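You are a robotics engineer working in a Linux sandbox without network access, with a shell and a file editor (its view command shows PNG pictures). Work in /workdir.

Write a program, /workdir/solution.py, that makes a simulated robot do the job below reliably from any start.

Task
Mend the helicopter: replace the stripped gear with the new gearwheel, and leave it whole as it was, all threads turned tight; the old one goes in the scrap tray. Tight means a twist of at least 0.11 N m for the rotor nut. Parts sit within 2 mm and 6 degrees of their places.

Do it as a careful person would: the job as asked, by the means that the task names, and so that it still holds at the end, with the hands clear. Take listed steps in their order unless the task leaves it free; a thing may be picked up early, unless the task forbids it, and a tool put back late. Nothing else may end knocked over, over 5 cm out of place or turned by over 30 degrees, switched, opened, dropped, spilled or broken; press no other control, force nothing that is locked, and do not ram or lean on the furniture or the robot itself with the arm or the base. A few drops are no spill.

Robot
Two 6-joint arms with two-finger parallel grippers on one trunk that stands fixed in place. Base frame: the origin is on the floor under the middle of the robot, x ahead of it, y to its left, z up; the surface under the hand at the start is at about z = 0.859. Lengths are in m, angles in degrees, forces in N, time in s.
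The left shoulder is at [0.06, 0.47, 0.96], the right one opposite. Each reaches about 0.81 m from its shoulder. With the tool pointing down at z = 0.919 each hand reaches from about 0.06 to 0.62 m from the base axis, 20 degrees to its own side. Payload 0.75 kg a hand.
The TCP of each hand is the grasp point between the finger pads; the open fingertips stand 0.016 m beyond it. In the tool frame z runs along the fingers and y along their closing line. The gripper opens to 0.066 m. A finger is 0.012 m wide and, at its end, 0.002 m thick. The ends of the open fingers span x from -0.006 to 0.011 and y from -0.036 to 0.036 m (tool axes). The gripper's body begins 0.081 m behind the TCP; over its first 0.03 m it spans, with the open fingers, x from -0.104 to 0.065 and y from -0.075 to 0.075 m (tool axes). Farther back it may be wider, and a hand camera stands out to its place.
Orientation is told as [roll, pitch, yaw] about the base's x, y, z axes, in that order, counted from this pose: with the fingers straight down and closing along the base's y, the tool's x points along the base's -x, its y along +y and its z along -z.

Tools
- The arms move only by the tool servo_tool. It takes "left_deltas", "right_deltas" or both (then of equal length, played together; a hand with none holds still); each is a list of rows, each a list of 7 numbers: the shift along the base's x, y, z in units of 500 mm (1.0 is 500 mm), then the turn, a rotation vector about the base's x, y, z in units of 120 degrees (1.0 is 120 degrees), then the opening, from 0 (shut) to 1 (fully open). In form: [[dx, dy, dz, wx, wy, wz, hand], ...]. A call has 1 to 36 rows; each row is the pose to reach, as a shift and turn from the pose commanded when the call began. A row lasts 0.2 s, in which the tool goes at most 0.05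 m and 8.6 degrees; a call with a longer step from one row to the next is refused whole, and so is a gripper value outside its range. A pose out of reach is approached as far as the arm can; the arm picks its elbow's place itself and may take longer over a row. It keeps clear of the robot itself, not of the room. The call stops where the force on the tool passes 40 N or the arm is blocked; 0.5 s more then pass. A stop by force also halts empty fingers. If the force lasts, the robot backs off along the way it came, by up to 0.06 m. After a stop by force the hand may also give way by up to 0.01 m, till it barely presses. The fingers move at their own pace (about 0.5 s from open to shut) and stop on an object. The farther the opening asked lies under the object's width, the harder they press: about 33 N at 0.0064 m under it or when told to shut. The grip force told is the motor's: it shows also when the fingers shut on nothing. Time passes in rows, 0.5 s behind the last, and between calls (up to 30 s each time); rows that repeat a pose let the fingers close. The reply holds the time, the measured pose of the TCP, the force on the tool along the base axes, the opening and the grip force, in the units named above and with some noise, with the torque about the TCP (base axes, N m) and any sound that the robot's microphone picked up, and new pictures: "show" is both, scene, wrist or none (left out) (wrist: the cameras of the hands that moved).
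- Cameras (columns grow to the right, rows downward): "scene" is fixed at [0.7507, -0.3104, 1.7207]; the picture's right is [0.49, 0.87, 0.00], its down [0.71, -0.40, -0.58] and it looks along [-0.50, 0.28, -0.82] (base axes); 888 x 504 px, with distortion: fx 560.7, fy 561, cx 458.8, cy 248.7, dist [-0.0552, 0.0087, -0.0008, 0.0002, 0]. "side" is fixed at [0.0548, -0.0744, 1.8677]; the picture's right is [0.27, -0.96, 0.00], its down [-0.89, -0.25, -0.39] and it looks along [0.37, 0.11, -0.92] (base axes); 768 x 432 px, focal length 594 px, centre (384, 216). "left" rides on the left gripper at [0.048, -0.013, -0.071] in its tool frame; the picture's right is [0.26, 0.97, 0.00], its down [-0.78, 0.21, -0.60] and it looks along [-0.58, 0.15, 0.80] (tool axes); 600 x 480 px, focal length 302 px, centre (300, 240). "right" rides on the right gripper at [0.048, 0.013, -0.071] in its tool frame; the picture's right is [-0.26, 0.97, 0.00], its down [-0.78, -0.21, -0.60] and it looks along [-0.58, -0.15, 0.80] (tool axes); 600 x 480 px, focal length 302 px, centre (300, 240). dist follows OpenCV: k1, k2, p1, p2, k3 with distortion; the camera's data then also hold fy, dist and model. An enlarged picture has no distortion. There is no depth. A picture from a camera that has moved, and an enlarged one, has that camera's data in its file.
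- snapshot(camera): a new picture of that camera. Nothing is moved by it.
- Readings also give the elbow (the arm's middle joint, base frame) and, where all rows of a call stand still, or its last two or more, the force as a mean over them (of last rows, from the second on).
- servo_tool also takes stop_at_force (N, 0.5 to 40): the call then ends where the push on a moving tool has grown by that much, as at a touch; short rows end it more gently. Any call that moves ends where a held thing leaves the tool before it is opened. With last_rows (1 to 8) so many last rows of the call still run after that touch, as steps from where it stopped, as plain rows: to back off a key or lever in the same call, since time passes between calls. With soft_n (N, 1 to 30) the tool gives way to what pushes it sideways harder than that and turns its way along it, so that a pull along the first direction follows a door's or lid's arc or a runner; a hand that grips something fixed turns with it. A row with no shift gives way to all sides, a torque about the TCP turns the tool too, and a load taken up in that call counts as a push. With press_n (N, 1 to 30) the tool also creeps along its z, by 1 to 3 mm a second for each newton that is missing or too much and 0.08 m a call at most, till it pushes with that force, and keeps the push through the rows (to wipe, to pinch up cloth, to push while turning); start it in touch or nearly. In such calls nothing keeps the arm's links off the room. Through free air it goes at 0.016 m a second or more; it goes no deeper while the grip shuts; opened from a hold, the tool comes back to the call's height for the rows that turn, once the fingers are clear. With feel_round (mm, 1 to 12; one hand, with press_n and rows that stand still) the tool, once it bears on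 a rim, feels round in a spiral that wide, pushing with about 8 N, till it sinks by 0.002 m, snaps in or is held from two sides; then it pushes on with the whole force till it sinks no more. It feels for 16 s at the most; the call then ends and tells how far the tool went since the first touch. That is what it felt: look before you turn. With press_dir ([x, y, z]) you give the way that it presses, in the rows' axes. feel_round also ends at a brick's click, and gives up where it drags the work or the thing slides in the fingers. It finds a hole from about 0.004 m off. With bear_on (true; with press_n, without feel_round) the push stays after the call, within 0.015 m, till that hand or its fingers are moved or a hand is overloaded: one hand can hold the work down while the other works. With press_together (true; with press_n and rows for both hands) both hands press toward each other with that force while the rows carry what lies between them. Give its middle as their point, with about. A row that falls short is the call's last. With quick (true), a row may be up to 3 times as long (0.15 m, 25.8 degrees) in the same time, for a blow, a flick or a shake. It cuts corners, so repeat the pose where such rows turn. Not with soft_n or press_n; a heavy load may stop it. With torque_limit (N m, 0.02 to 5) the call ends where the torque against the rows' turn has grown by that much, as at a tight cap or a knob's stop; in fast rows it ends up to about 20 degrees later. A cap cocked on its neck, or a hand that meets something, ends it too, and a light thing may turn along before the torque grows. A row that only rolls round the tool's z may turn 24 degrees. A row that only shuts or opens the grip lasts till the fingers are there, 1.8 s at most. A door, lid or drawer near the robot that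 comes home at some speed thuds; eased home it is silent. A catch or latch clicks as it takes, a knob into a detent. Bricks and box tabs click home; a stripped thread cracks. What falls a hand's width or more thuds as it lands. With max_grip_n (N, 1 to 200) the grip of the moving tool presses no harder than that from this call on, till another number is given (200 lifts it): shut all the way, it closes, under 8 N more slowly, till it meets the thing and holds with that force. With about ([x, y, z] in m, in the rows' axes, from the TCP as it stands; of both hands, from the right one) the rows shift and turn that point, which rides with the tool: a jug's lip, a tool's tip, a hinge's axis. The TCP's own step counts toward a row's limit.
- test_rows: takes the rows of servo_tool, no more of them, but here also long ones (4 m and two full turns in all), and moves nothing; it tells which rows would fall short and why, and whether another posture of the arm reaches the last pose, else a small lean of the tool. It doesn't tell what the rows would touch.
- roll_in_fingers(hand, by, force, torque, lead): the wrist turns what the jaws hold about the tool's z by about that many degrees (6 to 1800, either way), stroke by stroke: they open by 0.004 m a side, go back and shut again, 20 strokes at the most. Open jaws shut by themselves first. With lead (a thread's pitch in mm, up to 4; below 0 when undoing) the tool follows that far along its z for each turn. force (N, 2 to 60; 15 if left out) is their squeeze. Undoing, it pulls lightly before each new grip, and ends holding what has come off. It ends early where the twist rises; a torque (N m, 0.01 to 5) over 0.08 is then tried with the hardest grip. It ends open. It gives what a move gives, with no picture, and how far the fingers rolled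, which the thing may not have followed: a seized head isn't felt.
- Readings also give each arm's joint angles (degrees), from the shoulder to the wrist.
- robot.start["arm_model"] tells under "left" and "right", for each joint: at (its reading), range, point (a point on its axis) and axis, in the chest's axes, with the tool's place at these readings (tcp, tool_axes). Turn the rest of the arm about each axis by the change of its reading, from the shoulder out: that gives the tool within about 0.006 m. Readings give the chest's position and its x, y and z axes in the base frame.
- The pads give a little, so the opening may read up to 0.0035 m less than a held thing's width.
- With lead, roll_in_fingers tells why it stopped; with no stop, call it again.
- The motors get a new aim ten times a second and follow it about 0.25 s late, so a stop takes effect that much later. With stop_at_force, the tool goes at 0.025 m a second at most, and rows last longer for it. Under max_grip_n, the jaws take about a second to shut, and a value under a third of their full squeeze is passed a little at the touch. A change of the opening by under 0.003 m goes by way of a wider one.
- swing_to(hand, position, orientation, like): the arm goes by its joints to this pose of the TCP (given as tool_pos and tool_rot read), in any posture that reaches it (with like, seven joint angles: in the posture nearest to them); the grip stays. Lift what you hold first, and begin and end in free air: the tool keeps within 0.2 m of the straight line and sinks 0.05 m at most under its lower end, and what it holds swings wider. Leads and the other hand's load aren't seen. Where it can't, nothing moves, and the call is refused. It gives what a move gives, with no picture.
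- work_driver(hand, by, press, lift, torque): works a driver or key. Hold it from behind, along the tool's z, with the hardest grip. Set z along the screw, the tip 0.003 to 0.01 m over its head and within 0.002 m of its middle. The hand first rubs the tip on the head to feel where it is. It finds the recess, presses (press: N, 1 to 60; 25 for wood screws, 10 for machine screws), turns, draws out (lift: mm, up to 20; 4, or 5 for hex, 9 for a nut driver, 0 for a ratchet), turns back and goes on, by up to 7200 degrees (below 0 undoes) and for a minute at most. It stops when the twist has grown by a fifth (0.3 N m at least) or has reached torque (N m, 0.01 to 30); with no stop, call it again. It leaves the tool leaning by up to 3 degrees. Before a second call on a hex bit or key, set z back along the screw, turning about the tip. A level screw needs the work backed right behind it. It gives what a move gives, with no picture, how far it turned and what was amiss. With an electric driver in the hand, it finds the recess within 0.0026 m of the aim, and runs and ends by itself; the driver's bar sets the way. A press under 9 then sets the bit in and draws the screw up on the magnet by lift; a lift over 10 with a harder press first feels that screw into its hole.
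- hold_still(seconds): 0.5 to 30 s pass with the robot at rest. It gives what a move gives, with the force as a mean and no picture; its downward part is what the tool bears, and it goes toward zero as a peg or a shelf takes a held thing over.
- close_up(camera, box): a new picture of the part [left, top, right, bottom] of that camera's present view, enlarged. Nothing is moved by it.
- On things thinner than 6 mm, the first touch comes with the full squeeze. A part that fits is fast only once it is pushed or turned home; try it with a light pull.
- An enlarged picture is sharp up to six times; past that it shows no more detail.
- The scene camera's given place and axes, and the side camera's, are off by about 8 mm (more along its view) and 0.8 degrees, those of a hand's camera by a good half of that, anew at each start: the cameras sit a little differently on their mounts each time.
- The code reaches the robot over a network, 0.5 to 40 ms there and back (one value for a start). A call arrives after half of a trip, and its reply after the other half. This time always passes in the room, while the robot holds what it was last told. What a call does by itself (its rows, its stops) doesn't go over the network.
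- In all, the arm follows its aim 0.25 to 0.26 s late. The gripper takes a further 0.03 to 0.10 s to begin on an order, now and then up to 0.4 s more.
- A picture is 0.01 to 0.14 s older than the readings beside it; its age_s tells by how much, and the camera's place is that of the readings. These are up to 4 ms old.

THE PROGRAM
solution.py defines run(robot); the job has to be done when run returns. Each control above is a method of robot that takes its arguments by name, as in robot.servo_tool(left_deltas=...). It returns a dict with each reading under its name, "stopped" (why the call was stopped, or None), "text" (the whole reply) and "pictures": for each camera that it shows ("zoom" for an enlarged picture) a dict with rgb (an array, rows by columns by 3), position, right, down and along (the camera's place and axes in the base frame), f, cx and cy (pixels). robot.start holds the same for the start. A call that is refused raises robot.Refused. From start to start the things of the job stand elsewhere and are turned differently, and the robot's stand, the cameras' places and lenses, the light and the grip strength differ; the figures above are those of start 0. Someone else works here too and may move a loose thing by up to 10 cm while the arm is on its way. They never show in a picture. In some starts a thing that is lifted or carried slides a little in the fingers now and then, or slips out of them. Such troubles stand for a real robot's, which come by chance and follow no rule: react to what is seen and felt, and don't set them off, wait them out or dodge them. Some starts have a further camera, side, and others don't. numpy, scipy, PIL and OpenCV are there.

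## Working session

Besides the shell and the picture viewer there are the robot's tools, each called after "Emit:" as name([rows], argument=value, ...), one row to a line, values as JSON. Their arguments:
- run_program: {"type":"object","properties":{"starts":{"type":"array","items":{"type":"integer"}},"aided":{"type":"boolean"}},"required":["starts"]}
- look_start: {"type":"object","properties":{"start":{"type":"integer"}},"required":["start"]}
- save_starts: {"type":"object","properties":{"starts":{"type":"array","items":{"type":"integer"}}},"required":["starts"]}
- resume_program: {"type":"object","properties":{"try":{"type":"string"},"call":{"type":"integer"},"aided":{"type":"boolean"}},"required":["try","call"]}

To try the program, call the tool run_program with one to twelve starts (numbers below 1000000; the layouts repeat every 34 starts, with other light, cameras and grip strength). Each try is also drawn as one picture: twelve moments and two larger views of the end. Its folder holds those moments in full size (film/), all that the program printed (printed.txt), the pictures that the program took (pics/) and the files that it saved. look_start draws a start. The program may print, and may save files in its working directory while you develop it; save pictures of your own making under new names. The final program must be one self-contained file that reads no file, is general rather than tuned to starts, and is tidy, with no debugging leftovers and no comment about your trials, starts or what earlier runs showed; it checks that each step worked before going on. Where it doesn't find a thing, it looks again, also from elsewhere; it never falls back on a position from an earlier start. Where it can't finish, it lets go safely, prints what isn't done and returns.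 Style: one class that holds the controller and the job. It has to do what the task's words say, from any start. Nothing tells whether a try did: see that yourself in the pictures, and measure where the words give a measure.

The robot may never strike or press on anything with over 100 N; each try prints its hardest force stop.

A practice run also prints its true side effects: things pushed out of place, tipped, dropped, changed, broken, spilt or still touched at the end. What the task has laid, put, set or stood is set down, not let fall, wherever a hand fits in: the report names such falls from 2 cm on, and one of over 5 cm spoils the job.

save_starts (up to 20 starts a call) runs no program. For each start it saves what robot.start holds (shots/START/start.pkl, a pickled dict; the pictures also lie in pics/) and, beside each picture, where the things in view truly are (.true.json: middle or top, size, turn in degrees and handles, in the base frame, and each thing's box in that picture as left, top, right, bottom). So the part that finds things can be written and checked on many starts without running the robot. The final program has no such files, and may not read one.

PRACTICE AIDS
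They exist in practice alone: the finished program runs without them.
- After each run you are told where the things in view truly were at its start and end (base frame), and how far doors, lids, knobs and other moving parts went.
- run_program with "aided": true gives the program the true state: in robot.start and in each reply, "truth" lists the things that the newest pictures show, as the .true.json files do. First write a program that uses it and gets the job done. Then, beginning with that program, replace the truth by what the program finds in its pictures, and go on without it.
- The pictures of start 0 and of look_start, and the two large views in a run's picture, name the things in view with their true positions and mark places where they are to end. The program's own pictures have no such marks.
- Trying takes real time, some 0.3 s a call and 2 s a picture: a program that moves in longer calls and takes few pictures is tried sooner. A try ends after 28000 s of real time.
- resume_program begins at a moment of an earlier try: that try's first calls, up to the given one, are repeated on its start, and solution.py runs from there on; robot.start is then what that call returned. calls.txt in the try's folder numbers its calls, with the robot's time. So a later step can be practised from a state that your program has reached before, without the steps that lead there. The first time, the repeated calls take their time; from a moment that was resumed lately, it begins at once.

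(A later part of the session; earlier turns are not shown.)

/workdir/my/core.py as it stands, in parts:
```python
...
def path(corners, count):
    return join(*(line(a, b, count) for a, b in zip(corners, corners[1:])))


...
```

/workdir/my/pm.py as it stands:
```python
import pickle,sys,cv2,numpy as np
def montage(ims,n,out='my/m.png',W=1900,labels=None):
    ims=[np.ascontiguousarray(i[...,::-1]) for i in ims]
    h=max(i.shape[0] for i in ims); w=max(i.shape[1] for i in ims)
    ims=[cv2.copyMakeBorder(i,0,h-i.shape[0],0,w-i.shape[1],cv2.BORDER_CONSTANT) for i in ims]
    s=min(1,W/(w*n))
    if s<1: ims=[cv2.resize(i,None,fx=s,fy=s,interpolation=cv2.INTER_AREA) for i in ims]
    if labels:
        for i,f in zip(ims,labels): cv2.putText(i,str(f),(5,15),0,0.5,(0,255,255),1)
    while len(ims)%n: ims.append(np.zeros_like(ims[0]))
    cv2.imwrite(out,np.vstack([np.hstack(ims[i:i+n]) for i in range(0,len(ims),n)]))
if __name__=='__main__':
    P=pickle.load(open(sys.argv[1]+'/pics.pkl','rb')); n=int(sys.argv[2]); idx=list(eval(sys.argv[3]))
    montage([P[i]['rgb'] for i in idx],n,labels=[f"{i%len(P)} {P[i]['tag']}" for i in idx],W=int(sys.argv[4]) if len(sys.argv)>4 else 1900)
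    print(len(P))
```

```bash
cd /workdir; grep -n "STEP" runs/028_start206/trace.txt | head; sed -n '/STEP lay_aside nut/,$p' runs/028_start206/trace.txt | cut -c1-230 | head -40; echo; sed -n '/STEP undo_nut/,/STEP lay_aside nut/p' runs/028_start206/trace.txt | cut -c1-230 | tail -22
```

```text
1:0 STEP get_ready  t=0
9:32 STEP undo_nut  t=70
64:150 STEP lay_aside nut t=253
105:191 STEP unload left t=374
146:235 STEP rest left t=508
147:236 STEP unload right t=515
148:236 STEP rest right t=515
150 STEP lay_aside nut t=253
150 spot ('left', 'nut', False) [101. 224.] -118
154   see#28 nut in left True [0.49] [-1.6 -0.  11.5] h 99.2 t 177.9 [0.497, 0.298, 0.887] 50.0 1
155   push miss [ 2.  -0.5  9.2] foot [103.6 223.6   6.2] h -120.3 tip [ 99.44 225.19   1.54] yaw -19.5 tilt 2.8 F [4.3, -3.2, 7.5] Tz -0.06 w 23.7 g 5.1 
155 MISHAP lay_aside nut something is in the way of the nut
155 spot ('left', 'nut', False) [ 40. 271.] -118
158   see#29 nut in left True [0.51] [-2.1  0.1 11.8] h 99.2 t 178.1 [0.433, 0.343, 0.886] 50.0 2
159   push miss [-0.6 -0.1  8.5] foot [ 39.2 270.9   5.5] h -119.5 tip [ 34.52 272.47   1.11] yaw -18.7 tilt 2.3 F [-3.9, 2.2, 22.6] Tz 0.05 w 23.7 g 5.5 
159 MISHAP lay_aside nut something is in the way of the nut
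159 spot ('left', 'nut', False) [-23. 273.] -88
162   see#30 nut in left True [0.51] [-2.4  0.3 12.1] h 99.2 t 178.1 [0.371, 0.345, 0.888] 80.0 2
163   push miss [ 1.  -0.9  7.7] foot [-22.2 271.8   4.7] h -90.1 tip [-27.46 270.56   0.68] yaw 10.7 tilt 2.0 F [-4.3, 0.7, 24.5] Tz 0.06 w 23.9 g 5.7 
163 MISHAP lay_aside nut something is in the way of the nut
163 spot ('left', 'nut', False) [103. 287.] -118
166   see#31 nut in left True [0.51] [-2.7  0.4 12.4] h 99.2 t 178.0 [0.496, 0.359, 0.885] 50.0 2
167   push miss [ 0.4 -0.5  7.7] foot [103.6 286.7   4.7] h -120.0 tip [ 98.17 288.27   0.93] yaw -19.2 tilt 2.2 F [-7.1, 1.8, 12.7] Tz 0.11 w 23.9 g 5.2 
167 MISHAP lay_aside nut something is in the way of the nut
167 spot ('left', 'nut', False) [118. 161.] -148
170   see#32 nut in left True [0.49] [-2.8  0.4 12.6] h 99.2 t 177.7 [0.513, 0.232, 0.887] 19.0 2
171   push miss [ 1.1 -1.5  7.4] foot [118.7 159.3   4.5] h -150.1 tip [114.67 163.36   0.89] yaw -49.3 tilt 2.5 F [1.8, -2.4, 14.3] Tz 0.16 w 23.9 g 4.1 
171 MISHAP lay_aside nut something is in the way of the nut
171 spot ('left', 'nut', False) [  5. 335.] -118
174   see#33 nut in left True [0.51] [-2.7  0.4 13. ] h 99.1 t 176.8 [0.397, 0.407, 0.886] 49.0 4
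175   push miss [0.4 0.1 7.5] foot [  5.9 335.    4.5] h -120.1 tip [  0.51 336.56   1.22] yaw -19.4 tilt 3.4 F [-4.4, 2.0, 25.2] Tz 0.07 w 23.9 g 4.9 
175 MISHAP lay_aside nut something is in the way of the nut
175 spot ('left', 'nut', False) [ 96. 350.] -118
178   see#34 nut in left True [0.52] [-2.7  0.4 13.3] h 99.1 t 175.8 [0.488, 0.422, 0.885] 49.0 3
179   push miss [ 1.  -1.7  7.6] foot [ 96.9 348.7   4.6] h -120.0 tip [ 91.59 350.17   1.58] yaw -19.3 tilt 4.5 F [0.7, -0.8, 14.6] Tz 0.18 w 23.9 g 5.1 
179 MISHAP lay_aside nut something is in the way of the nut
179 spot ('left', 'nut', False) [159. 349.] -118
182   see#35 nut in left True [0.5] [-2.6  0.4 13.5] h 99.1 t 175.1 [0.548, 0.424, 0.888] 49.0 2
183   push miss [ 2.1 -0.1  7.6] foot [161.1 348.5   4.6] h -119.9 tip [155.91 349.94   1.6 ] yaw -19.2 tilt 5.4 F [0.8, -0.3, 15.5] Tz 0.09 w 23.9 g 5.1 
183 MISHAP lay_aside nut something is in the way of the nut
183 spot ('left', 'nut', False) [ 16. 398.] -88
186   see#36 nut in left True [0.55] [-2.5  0.3 13.7] h 99.1 t 174.0 [0.407, 0.468, 0.887] 78.0 3
187   push miss [ 1.7 -0.6  7.2] foot [ 17.9 397.2   4.2] h -89.8 tip [ 12.85 395.98   1.36] yaw 10.8 tilt 6.2 F [-4.1, 0.1, 20.2] Tz 0.14 w 23.7 g 4.9 
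187 MISHAP lay_aside nut something is in the way of the nut
187 spot ('left', 'nut', False) [ 80. 414.] -88
190   see#37 nut in left True [0.57] [-2.4  0.2 13.9] h 99.1 t 173.2 [0.471, 0.486, 0.886] 78.0 2
191   push miss [1.5 0.  7.5] foot [ 81.3 414.    4.6] h -89.8 tip [ 76.4  412.91   1.76] yaw 10.9 tilt 7.5 F [-3.4, -0.1, 18.2] Tz 0.06 w 23.6 g 5.3 

107   see#21 nut in helicopter True [0.55] [ -0.    0.1 135.8] h -0.0 t 0.1 [0.398, 0.072, 1.011] -26.0 0
113   settle 6 [-0.1 -0.6  0.6]
115   shut tip [  2.37  -1.05 136.61] yaw 160.8 tilt 0.2 F [3.4, -4.2, 0.6] Tz 0.05 w 24.9 g 33.2 
119   roll 300 turns 5.00 [-87.0, -89.0, -89.0, -89.0] tip [  0.22  -2.94 137.13] yaw 100.7 tilt 0.3 F [6.3, -7.7, 14.0] Tz -0.12 w 24.8 g 32.6 
124   roll -300 turns 5.00 [-88.0, -89.0, -89.0, -89.0] tip [  2.9   -0.78 138.63] yaw 160.8 tilt 0.5 F [0.9, -1.8, 0.9] Tz 0.05 w 35.7 g 0.0 
125   see#22 helicopter in None True [0.52] [399.8  72.9 868.4] h 1.3 t 0.0 [0.399, -0.006, 0.938] -89.0 0
125   see#22 nut in helicopter True [0.64] [ -0.   -0.  136.6] h -0.0 t 0.1 [0.398, 0.072, 1.011] -88.0 0
125   settle 0 [-0.1  0.4 -0.5]
127   shut tip [  2.51  -1.03 138.61] yaw 160.7 tilt 0.6 F [5.3, -6.5, 2.4] Tz -0.01 w 23.2 g 33.3 
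131   roll 300 turns 5.83 [-148.0, -89.0, -89.0, -89.0] tip [  0.1   -2.87 138.72] yaw 100.5 tilt 0.7 F [-7.0, 8.2, 3.8] Tz -0.07 w 23.2 g 32.5 
136   roll -300 turns 5.83 [-148.0, -89.0, -89.0, -89.0] tip [  2.8   -1.03 138.92] yaw 160.9 tilt 1.0 F [5.9, -8.5, 4.4] Tz 0.04 w 36.0 g 0.1 
137   see#23 helicopter in None True [0.53] [399.8  72.9 868.4] h 1.4 t 0.0 [0.399, -0.006, 0.938] -89.0 0
137   see#23 nut in helicopter True [0.65] [ -0.    0.  137.5] h -0.0 t 0.1 [0.398, 0.072, 1.012] -148.0 0
137   settle 0 [ 0.   0.1 -1.1]
139   shut tip [  2.64  -1.36 135.32] yaw 160.8 tilt 1.1 F [9.3, -11.2, 4.0] Tz 0.0 w 24.3 g 32.8 
143   roll 300 turns 6.67 [154.0, -89.0, -89.0, -89.0] tip [ -0.3   -3.37 134.83] yaw 100.6 tilt 1.1 F [0.0, -0.1, 7.5] Tz -0.06 w 24.3 g 33.1 
145   see#24 helicopter in None True [0.49] [399.3  72.8 868.4] h 1.3 t 0.0 [0.399, -0.006, 0.938] -89.0 0
146   nut height 137.6
147   push miss [-0.4  0.3 -1.5] foot [ -0.5   0.5 144. ] h 0.1 tip [  0.13  -3.09 141.32] yaw 100.6 tilt 1.0 F [-10.6, 11.7, -6.4] Tz 0.01 w 24.3 g 33.4 
148   see#26 helicopter in None True [0.46, 0.46, 0.46] [398.8  73.  868.3] h 1.3 t 0.0 [0.399, -0.006, 0.938] -89.0 0
149   nut height 144.2
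150 STEP lay_aside nut t=253
```

```bash
cd /workdir; cat > my/pv.py <<'E'
import sys,glob,os,cv2
sys.path.insert(0,'/workdir/my')
from pm import montage
d,n,a,b=sys.argv[1],int(sys.argv[2]),int(sys.argv[3]),int(sys.argv[4]); kinds=sys.argv[5].split(',') if len(sys.argv)>5 else None
fs=[f for f in sorted(glob.glob(d+'/pics/*.png')) if a<=int(os.path.basename(f)[:3])<=b and (not kinds or os.path.basename(f)[4:-4] in kinds)]
montage([cv2.imread(f)[...,::-1] for f in fs],n,out='/workdir/my/m.png',labels=[os.path.basename(f) for f in fs]); print(len(fs))
E
python3 my/pv.py runs/027_start212 4 379 400
```

```text
7
```

View /workdir/my/m.png

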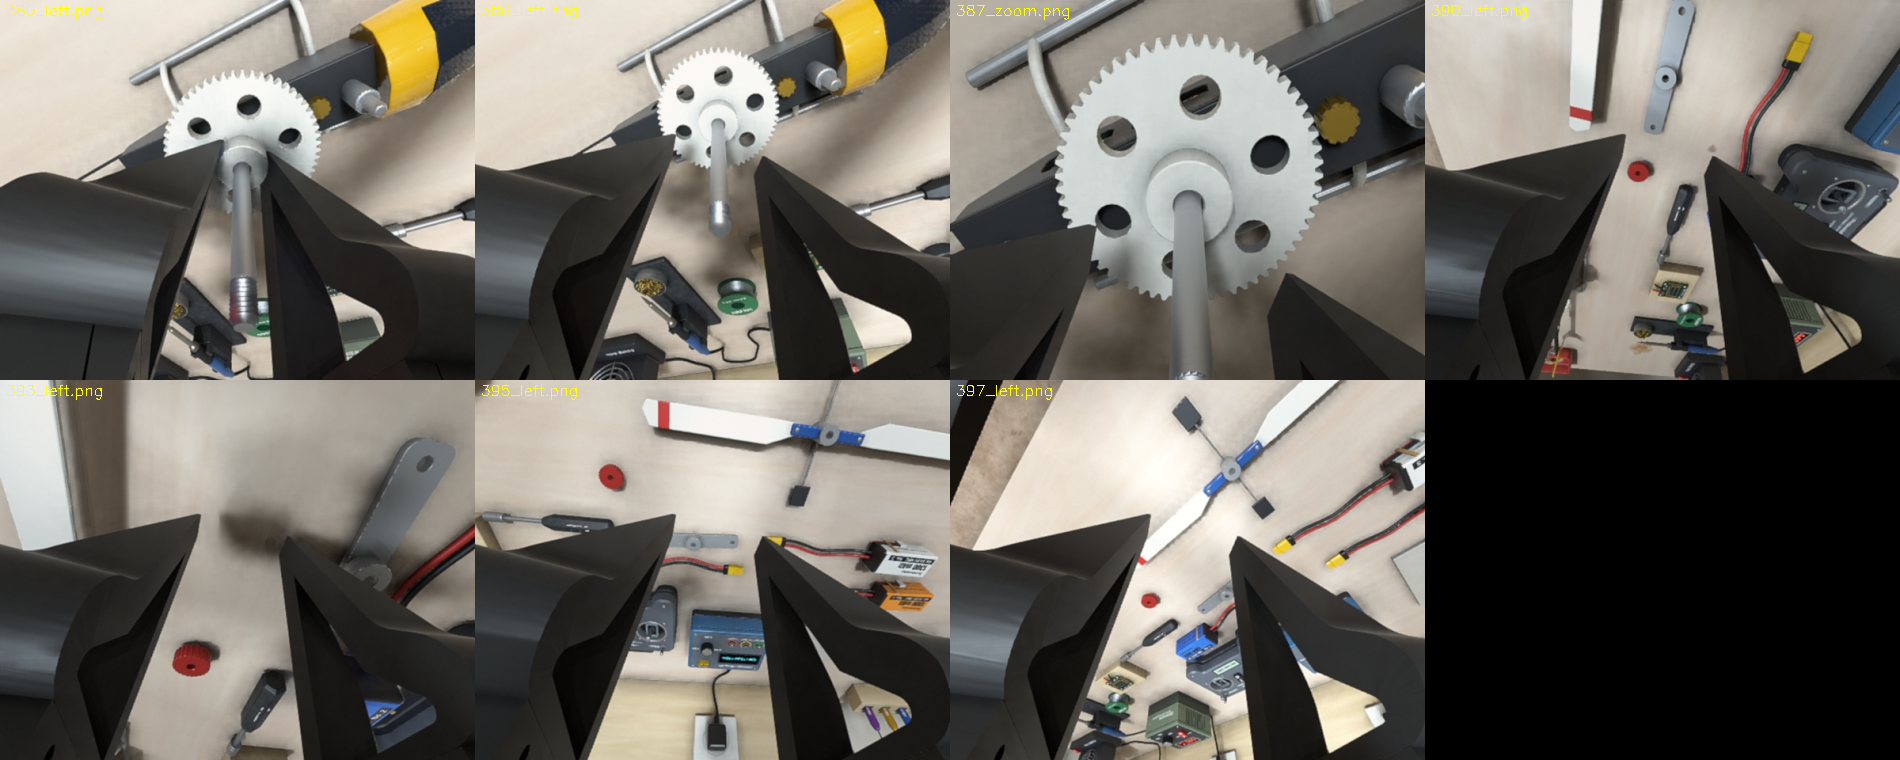

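```bash
cd /workdir; python3 my/pv.py runs/027_start205 6 536 625 left
```

```text
14
```

View /workdir/my/m.png

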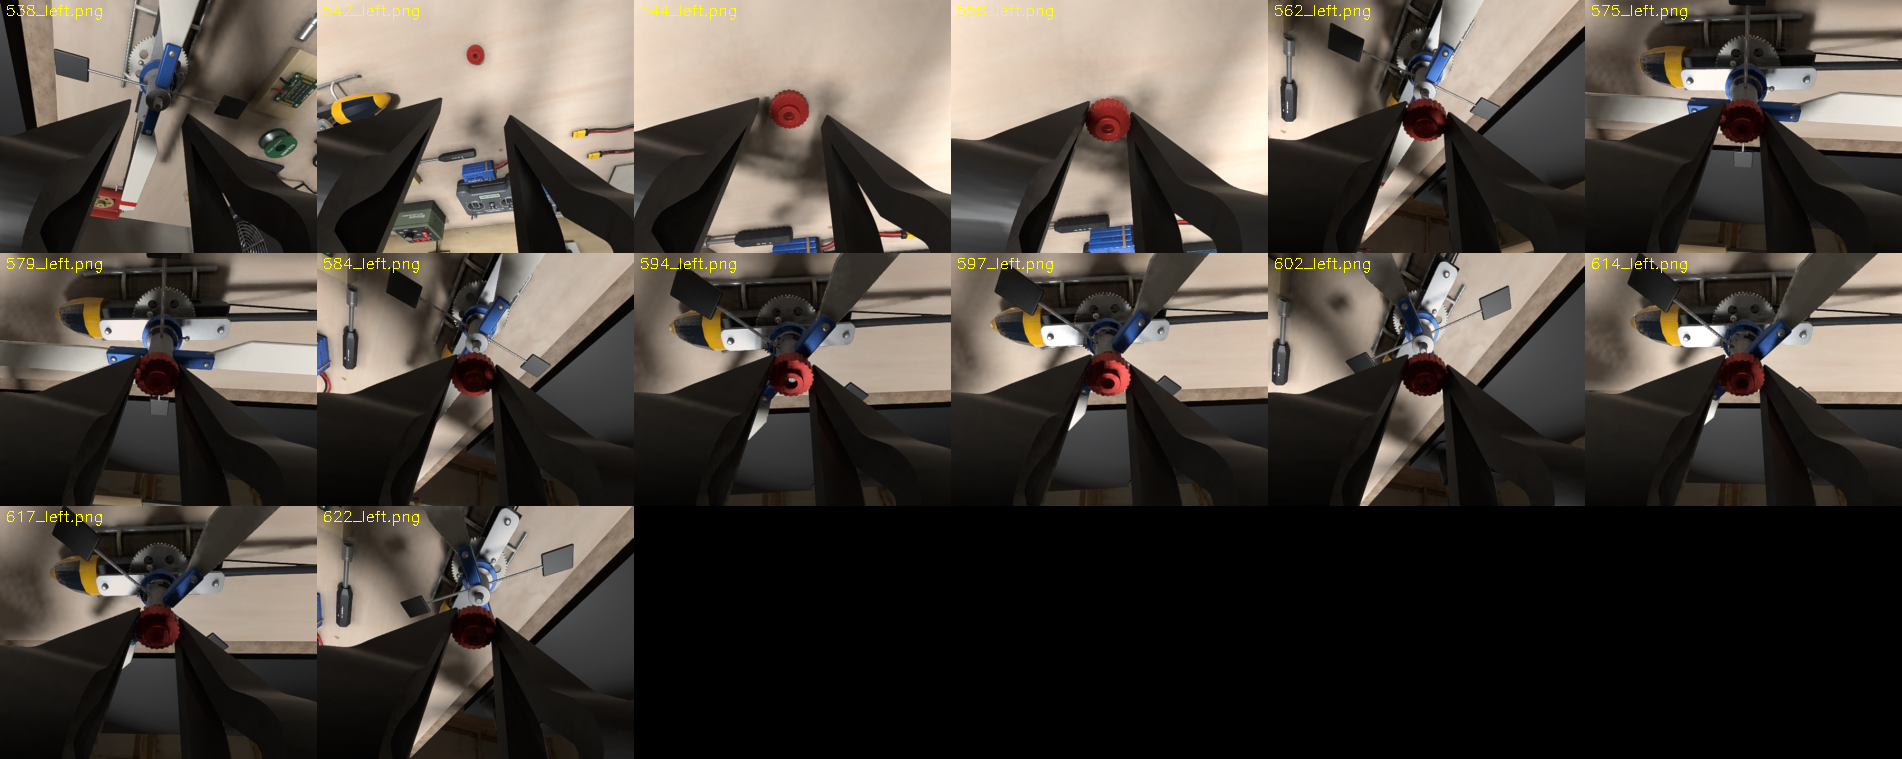

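```bash
cd /workdir; python3 my/pv.py runs/027_start209 5 465 553 left; cp my/m.png my/m1.png; python3 my/pv.py runs/027_start205 5 160 215 left;  cp my/m.png my/m2.png; sed -n 415,470p runs/027_start209/calls.txt | tr '\n' ';'
```

```text
19
6
415 817.2 s snapshot;416 822.6 s servo_tool;417 822.7 s snapshot;418 826.2 s servo_tool;419 827.3 s servo_tool;420 830.3 s servo_tool;421 832.2 s servo_tool;422 834.4 s servo_tool;423 835.8 s servo_tool;424 835.8 s snapshot;425 836.0 s close_up;426 841.5 s servo_tool;427 843.7 s servo_tool;428 843.7 s snapshot;429 844.2 s close_up;430 850.2 s servo_tool;431 852.0 s servo_tool;432 853.8 s servo_tool;433 855.5 s servo_tool;434 857.5 s servo_tool;435 859.6 s servo_tool;436 861.0 s servo_tool;437 864.1 s servo_tool;438 865.3 s servo_tool;439 866.8 s servo_tool;440 868.4 s servo_tool;441 870.3 s servo_tool;442 871.5 s servo_tool;443 871.5 s snapshot;444 872.0 s close_up;445 874.4 s servo_tool;446 874.5 s snapshot;447 874.9 s close_up;448 879.7 s servo_tool;449 883.5 s servo_tool;450 886.8 s servo_tool;451 886.9 s snapshot;452 887.6 s close_up;453 895.8 s servo_tool;454 902.1 s servo_tool;455 904.0 s servo_tool;456 905.8 s servo_tool;457 907.5 s servo_tool;458 909.3 s servo_tool;459 910.6 s servo_tool;460 913.8 s servo_tool;461 915.0 s servo_tool;462 916.5 s servo_tool;463 918.1 s servo_tool;464 920.0 s servo_tool;465 921.1 s servo_tool;466 921.2 s snapshot;467 925.4 s servo_tool;468 925.4 s snapshot;469 930.1 s servo_tool;470 931.6 s servo_tool;
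```

View /workdir/my/m1.png

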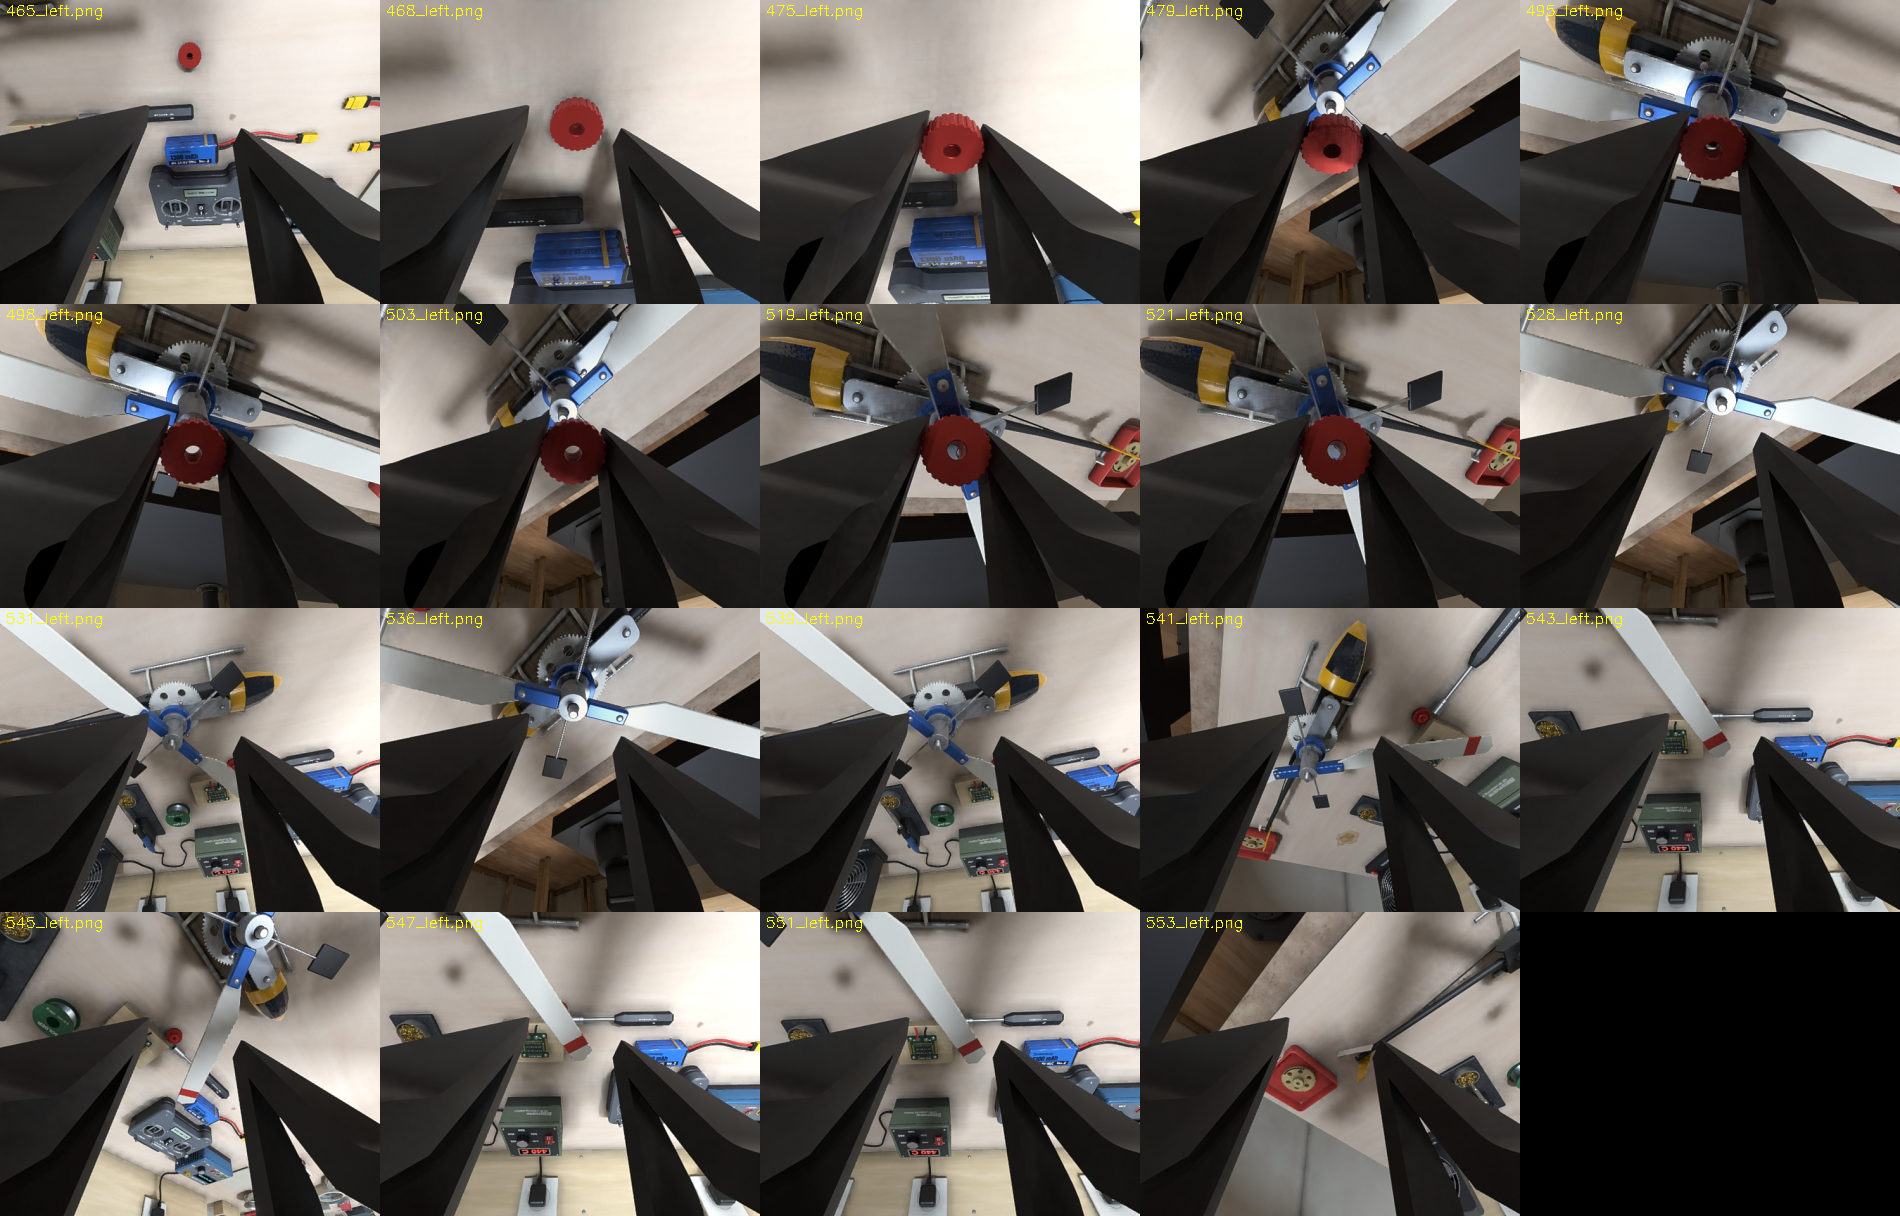

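```bash
cd /workdir; ls runs/027_start206/pics | grep png | tr '\n' ' ' | head -c 1300; python3 my/pv.py runs/027_start206 6 48 260 left; cp my/m.png my/m1.png
```

```text
000_left.png 000_right.png 000_scene.png 000_side.png 003_scene.png 006_left.png 008_left.png 011_left.png 015_left.png 018_left.png 020_left.png 023_left.png 025_left.png 028_left.png 030_left.png 033_left.png 035_left.png 038_left.png 040_left.png 044_left.png 047_left.png 064_left.png 083_left.png 097_left.png 118_left.png 138_left.png 153_left.png 171_left.png 195_left.png 199_left.png 204_left.png 206_left.png 221_left.png 224_left.png 232_left.png 234_left.png 252_left.png 255_left.png 266_left.png 267_zoom.png 270_left.png 271_zoom.png 275_left.png 280_left.png 284_left.png 286_left.png 295_left.png 296_zoom.png 300_left.png 305_left.png 308_left.png 310_left.png 321_left.png 322_zoom.png 325_left.png 331_left.png 334_left.png 336_left.png 346_left.png 347_zoom.png 350_left.png 355_left.png 359_left.png 361_left.png 368_left.png 369_zoom.png 372_left.png 378_left.png 383_right.png 385_right.png 387_right.png 389_right.png 392_right.png 394_right.png 397_right.png 399_right.png 406_right.png 407_zoom.png 410_right.png 412_right.png 417_right.png 421_left.png 423_left.png 435_left.png 436_zoom.png 438_left.png 439_zoom.png 445_left.png 452_left.png 453_zoom.png 456_left.png 458_left.png 467_left.png 468_zoom.png 470_left.png 471_zoom.png 484_left.png 490_left.png 491_zoom.pn17
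```

View /workdir/my/m1.png

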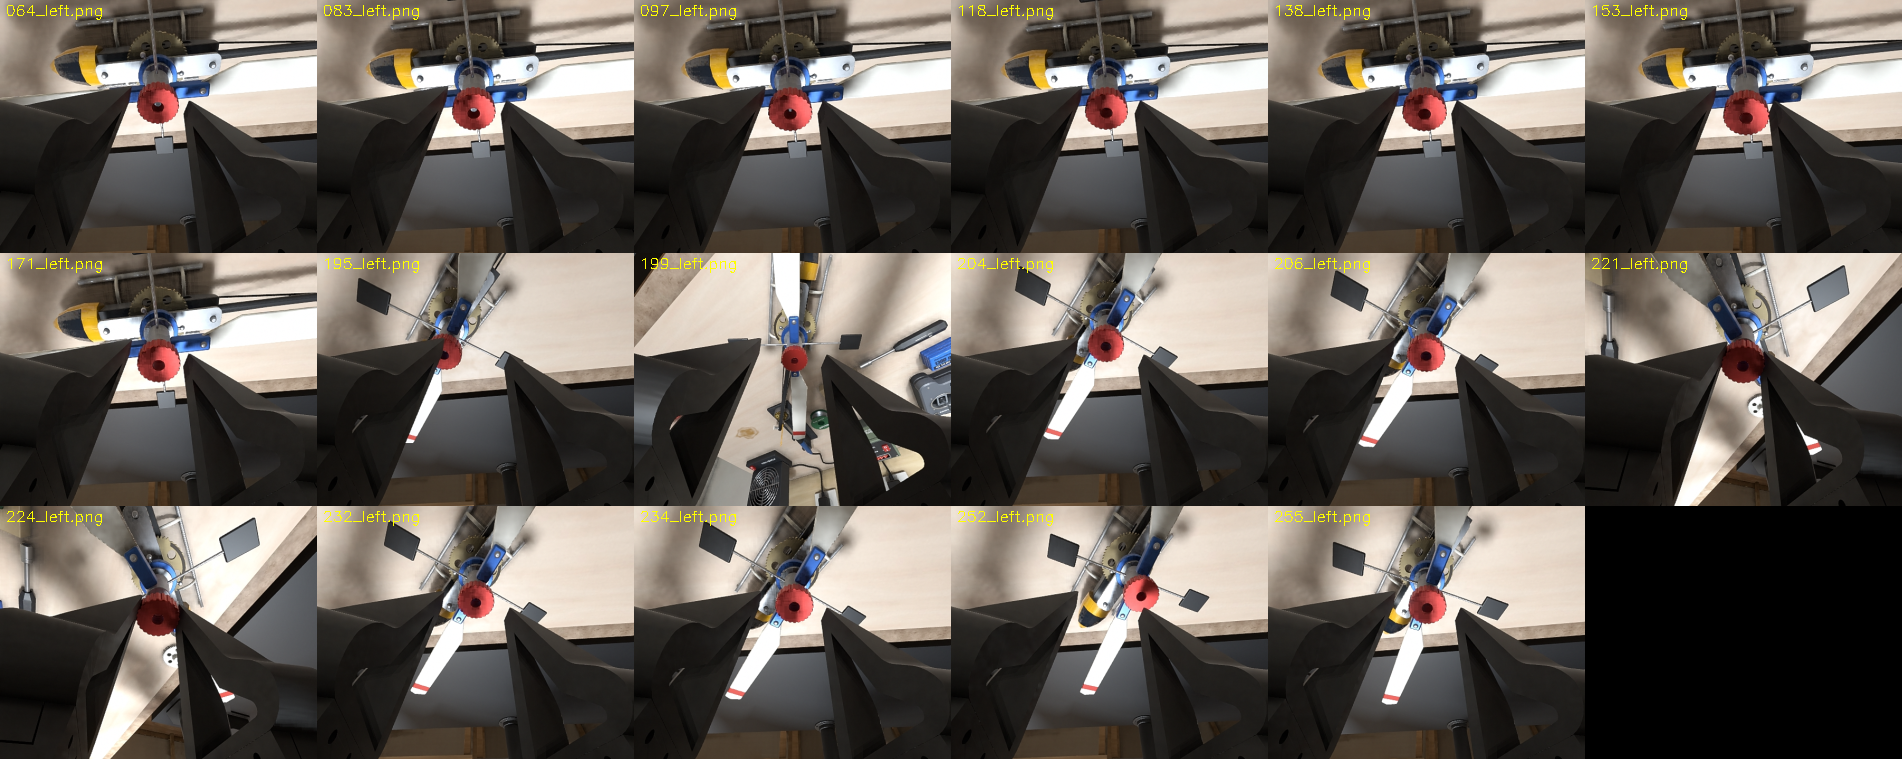

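```bash
cd /workdir; python3 my/pv.py runs/027_start208 4 351 390 left,scene; cp my/m.png my/m1.png; grep -h SLIP runs/*/trace.txt | cut -c1-200; tail -32 runs/027_start208/calls.txt | head -22 | tr '\n' ';'
```

```text
13
197 SLIP swashplate g 8.1 height 30 on mast [-92.  89.] moved (tool x,y) [ 71. -23.] ([0.278, 0.179, 0.859], 0)
400 SLIP swashplate g 8.4 height 31 on mast [-61. 191.] moved (tool x,y) [ 2. -5.] ([0.363, 0.311, 0.877], 0)
418 SLIP swashplate g 4.8 height 167 on mast [-63. 192.] moved (tool x,y) [  1. -17.] ([0.349, 0.31, 0.877], 0)
145 SLIP nut g 6.6 height 165 on mast [ 23. 120.] moved (tool x,y) [63. -3.] ([0.495, 0.192, 0.875], 2)
281 SLIP old gear g 6.8 height 168 on mast [ -88. -113.] moved (tool x,y) [  9. -12.] ([0.314, -0.013, 0.876], 0)
374 SLIP bridge g 8.4 height 167 on mast [-85. 135.] moved (tool x,y) [  3. -39.] ([0.27, 0.251, 0.875], 0)
429 SLIP swashplate g 6.4 height 166 on mast [-15. 185.] moved (tool x,y) [  3. -18.] ([0.361, 0.302, 0.877], 0)
422 SLIP nut g 7.0 height 32 on mast [ 60. 252.] moved (tool x,y) [ 4. -4.] ([0.508, 0.514, 0.874], 0)
315 611.7 s servo_tool;316 613.7 s servo_tool;317 615.8 s servo_tool;318 617.2 s servo_tool;319 617.2 s snapshot;320 617.4 s close_up;321 619.8 s servo_tool;322 621.3 s hold_still;323 622.8 s servo_tool;324 624.2 s servo_tool;325 624.9 s swing_to;326 628.3 s servo_tool;327 628.3 s snapshot;328 635.8 s servo_tool;329 635.9 s snapshot;330 644.3 s servo_tool;331 644.4 s snapshot;332 653.3 s servo_tool;333 653.4 s snapshot;334 663.4 s servo_tool;335 663.4 s snapshot;336 667.2 s servo_tool;
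```

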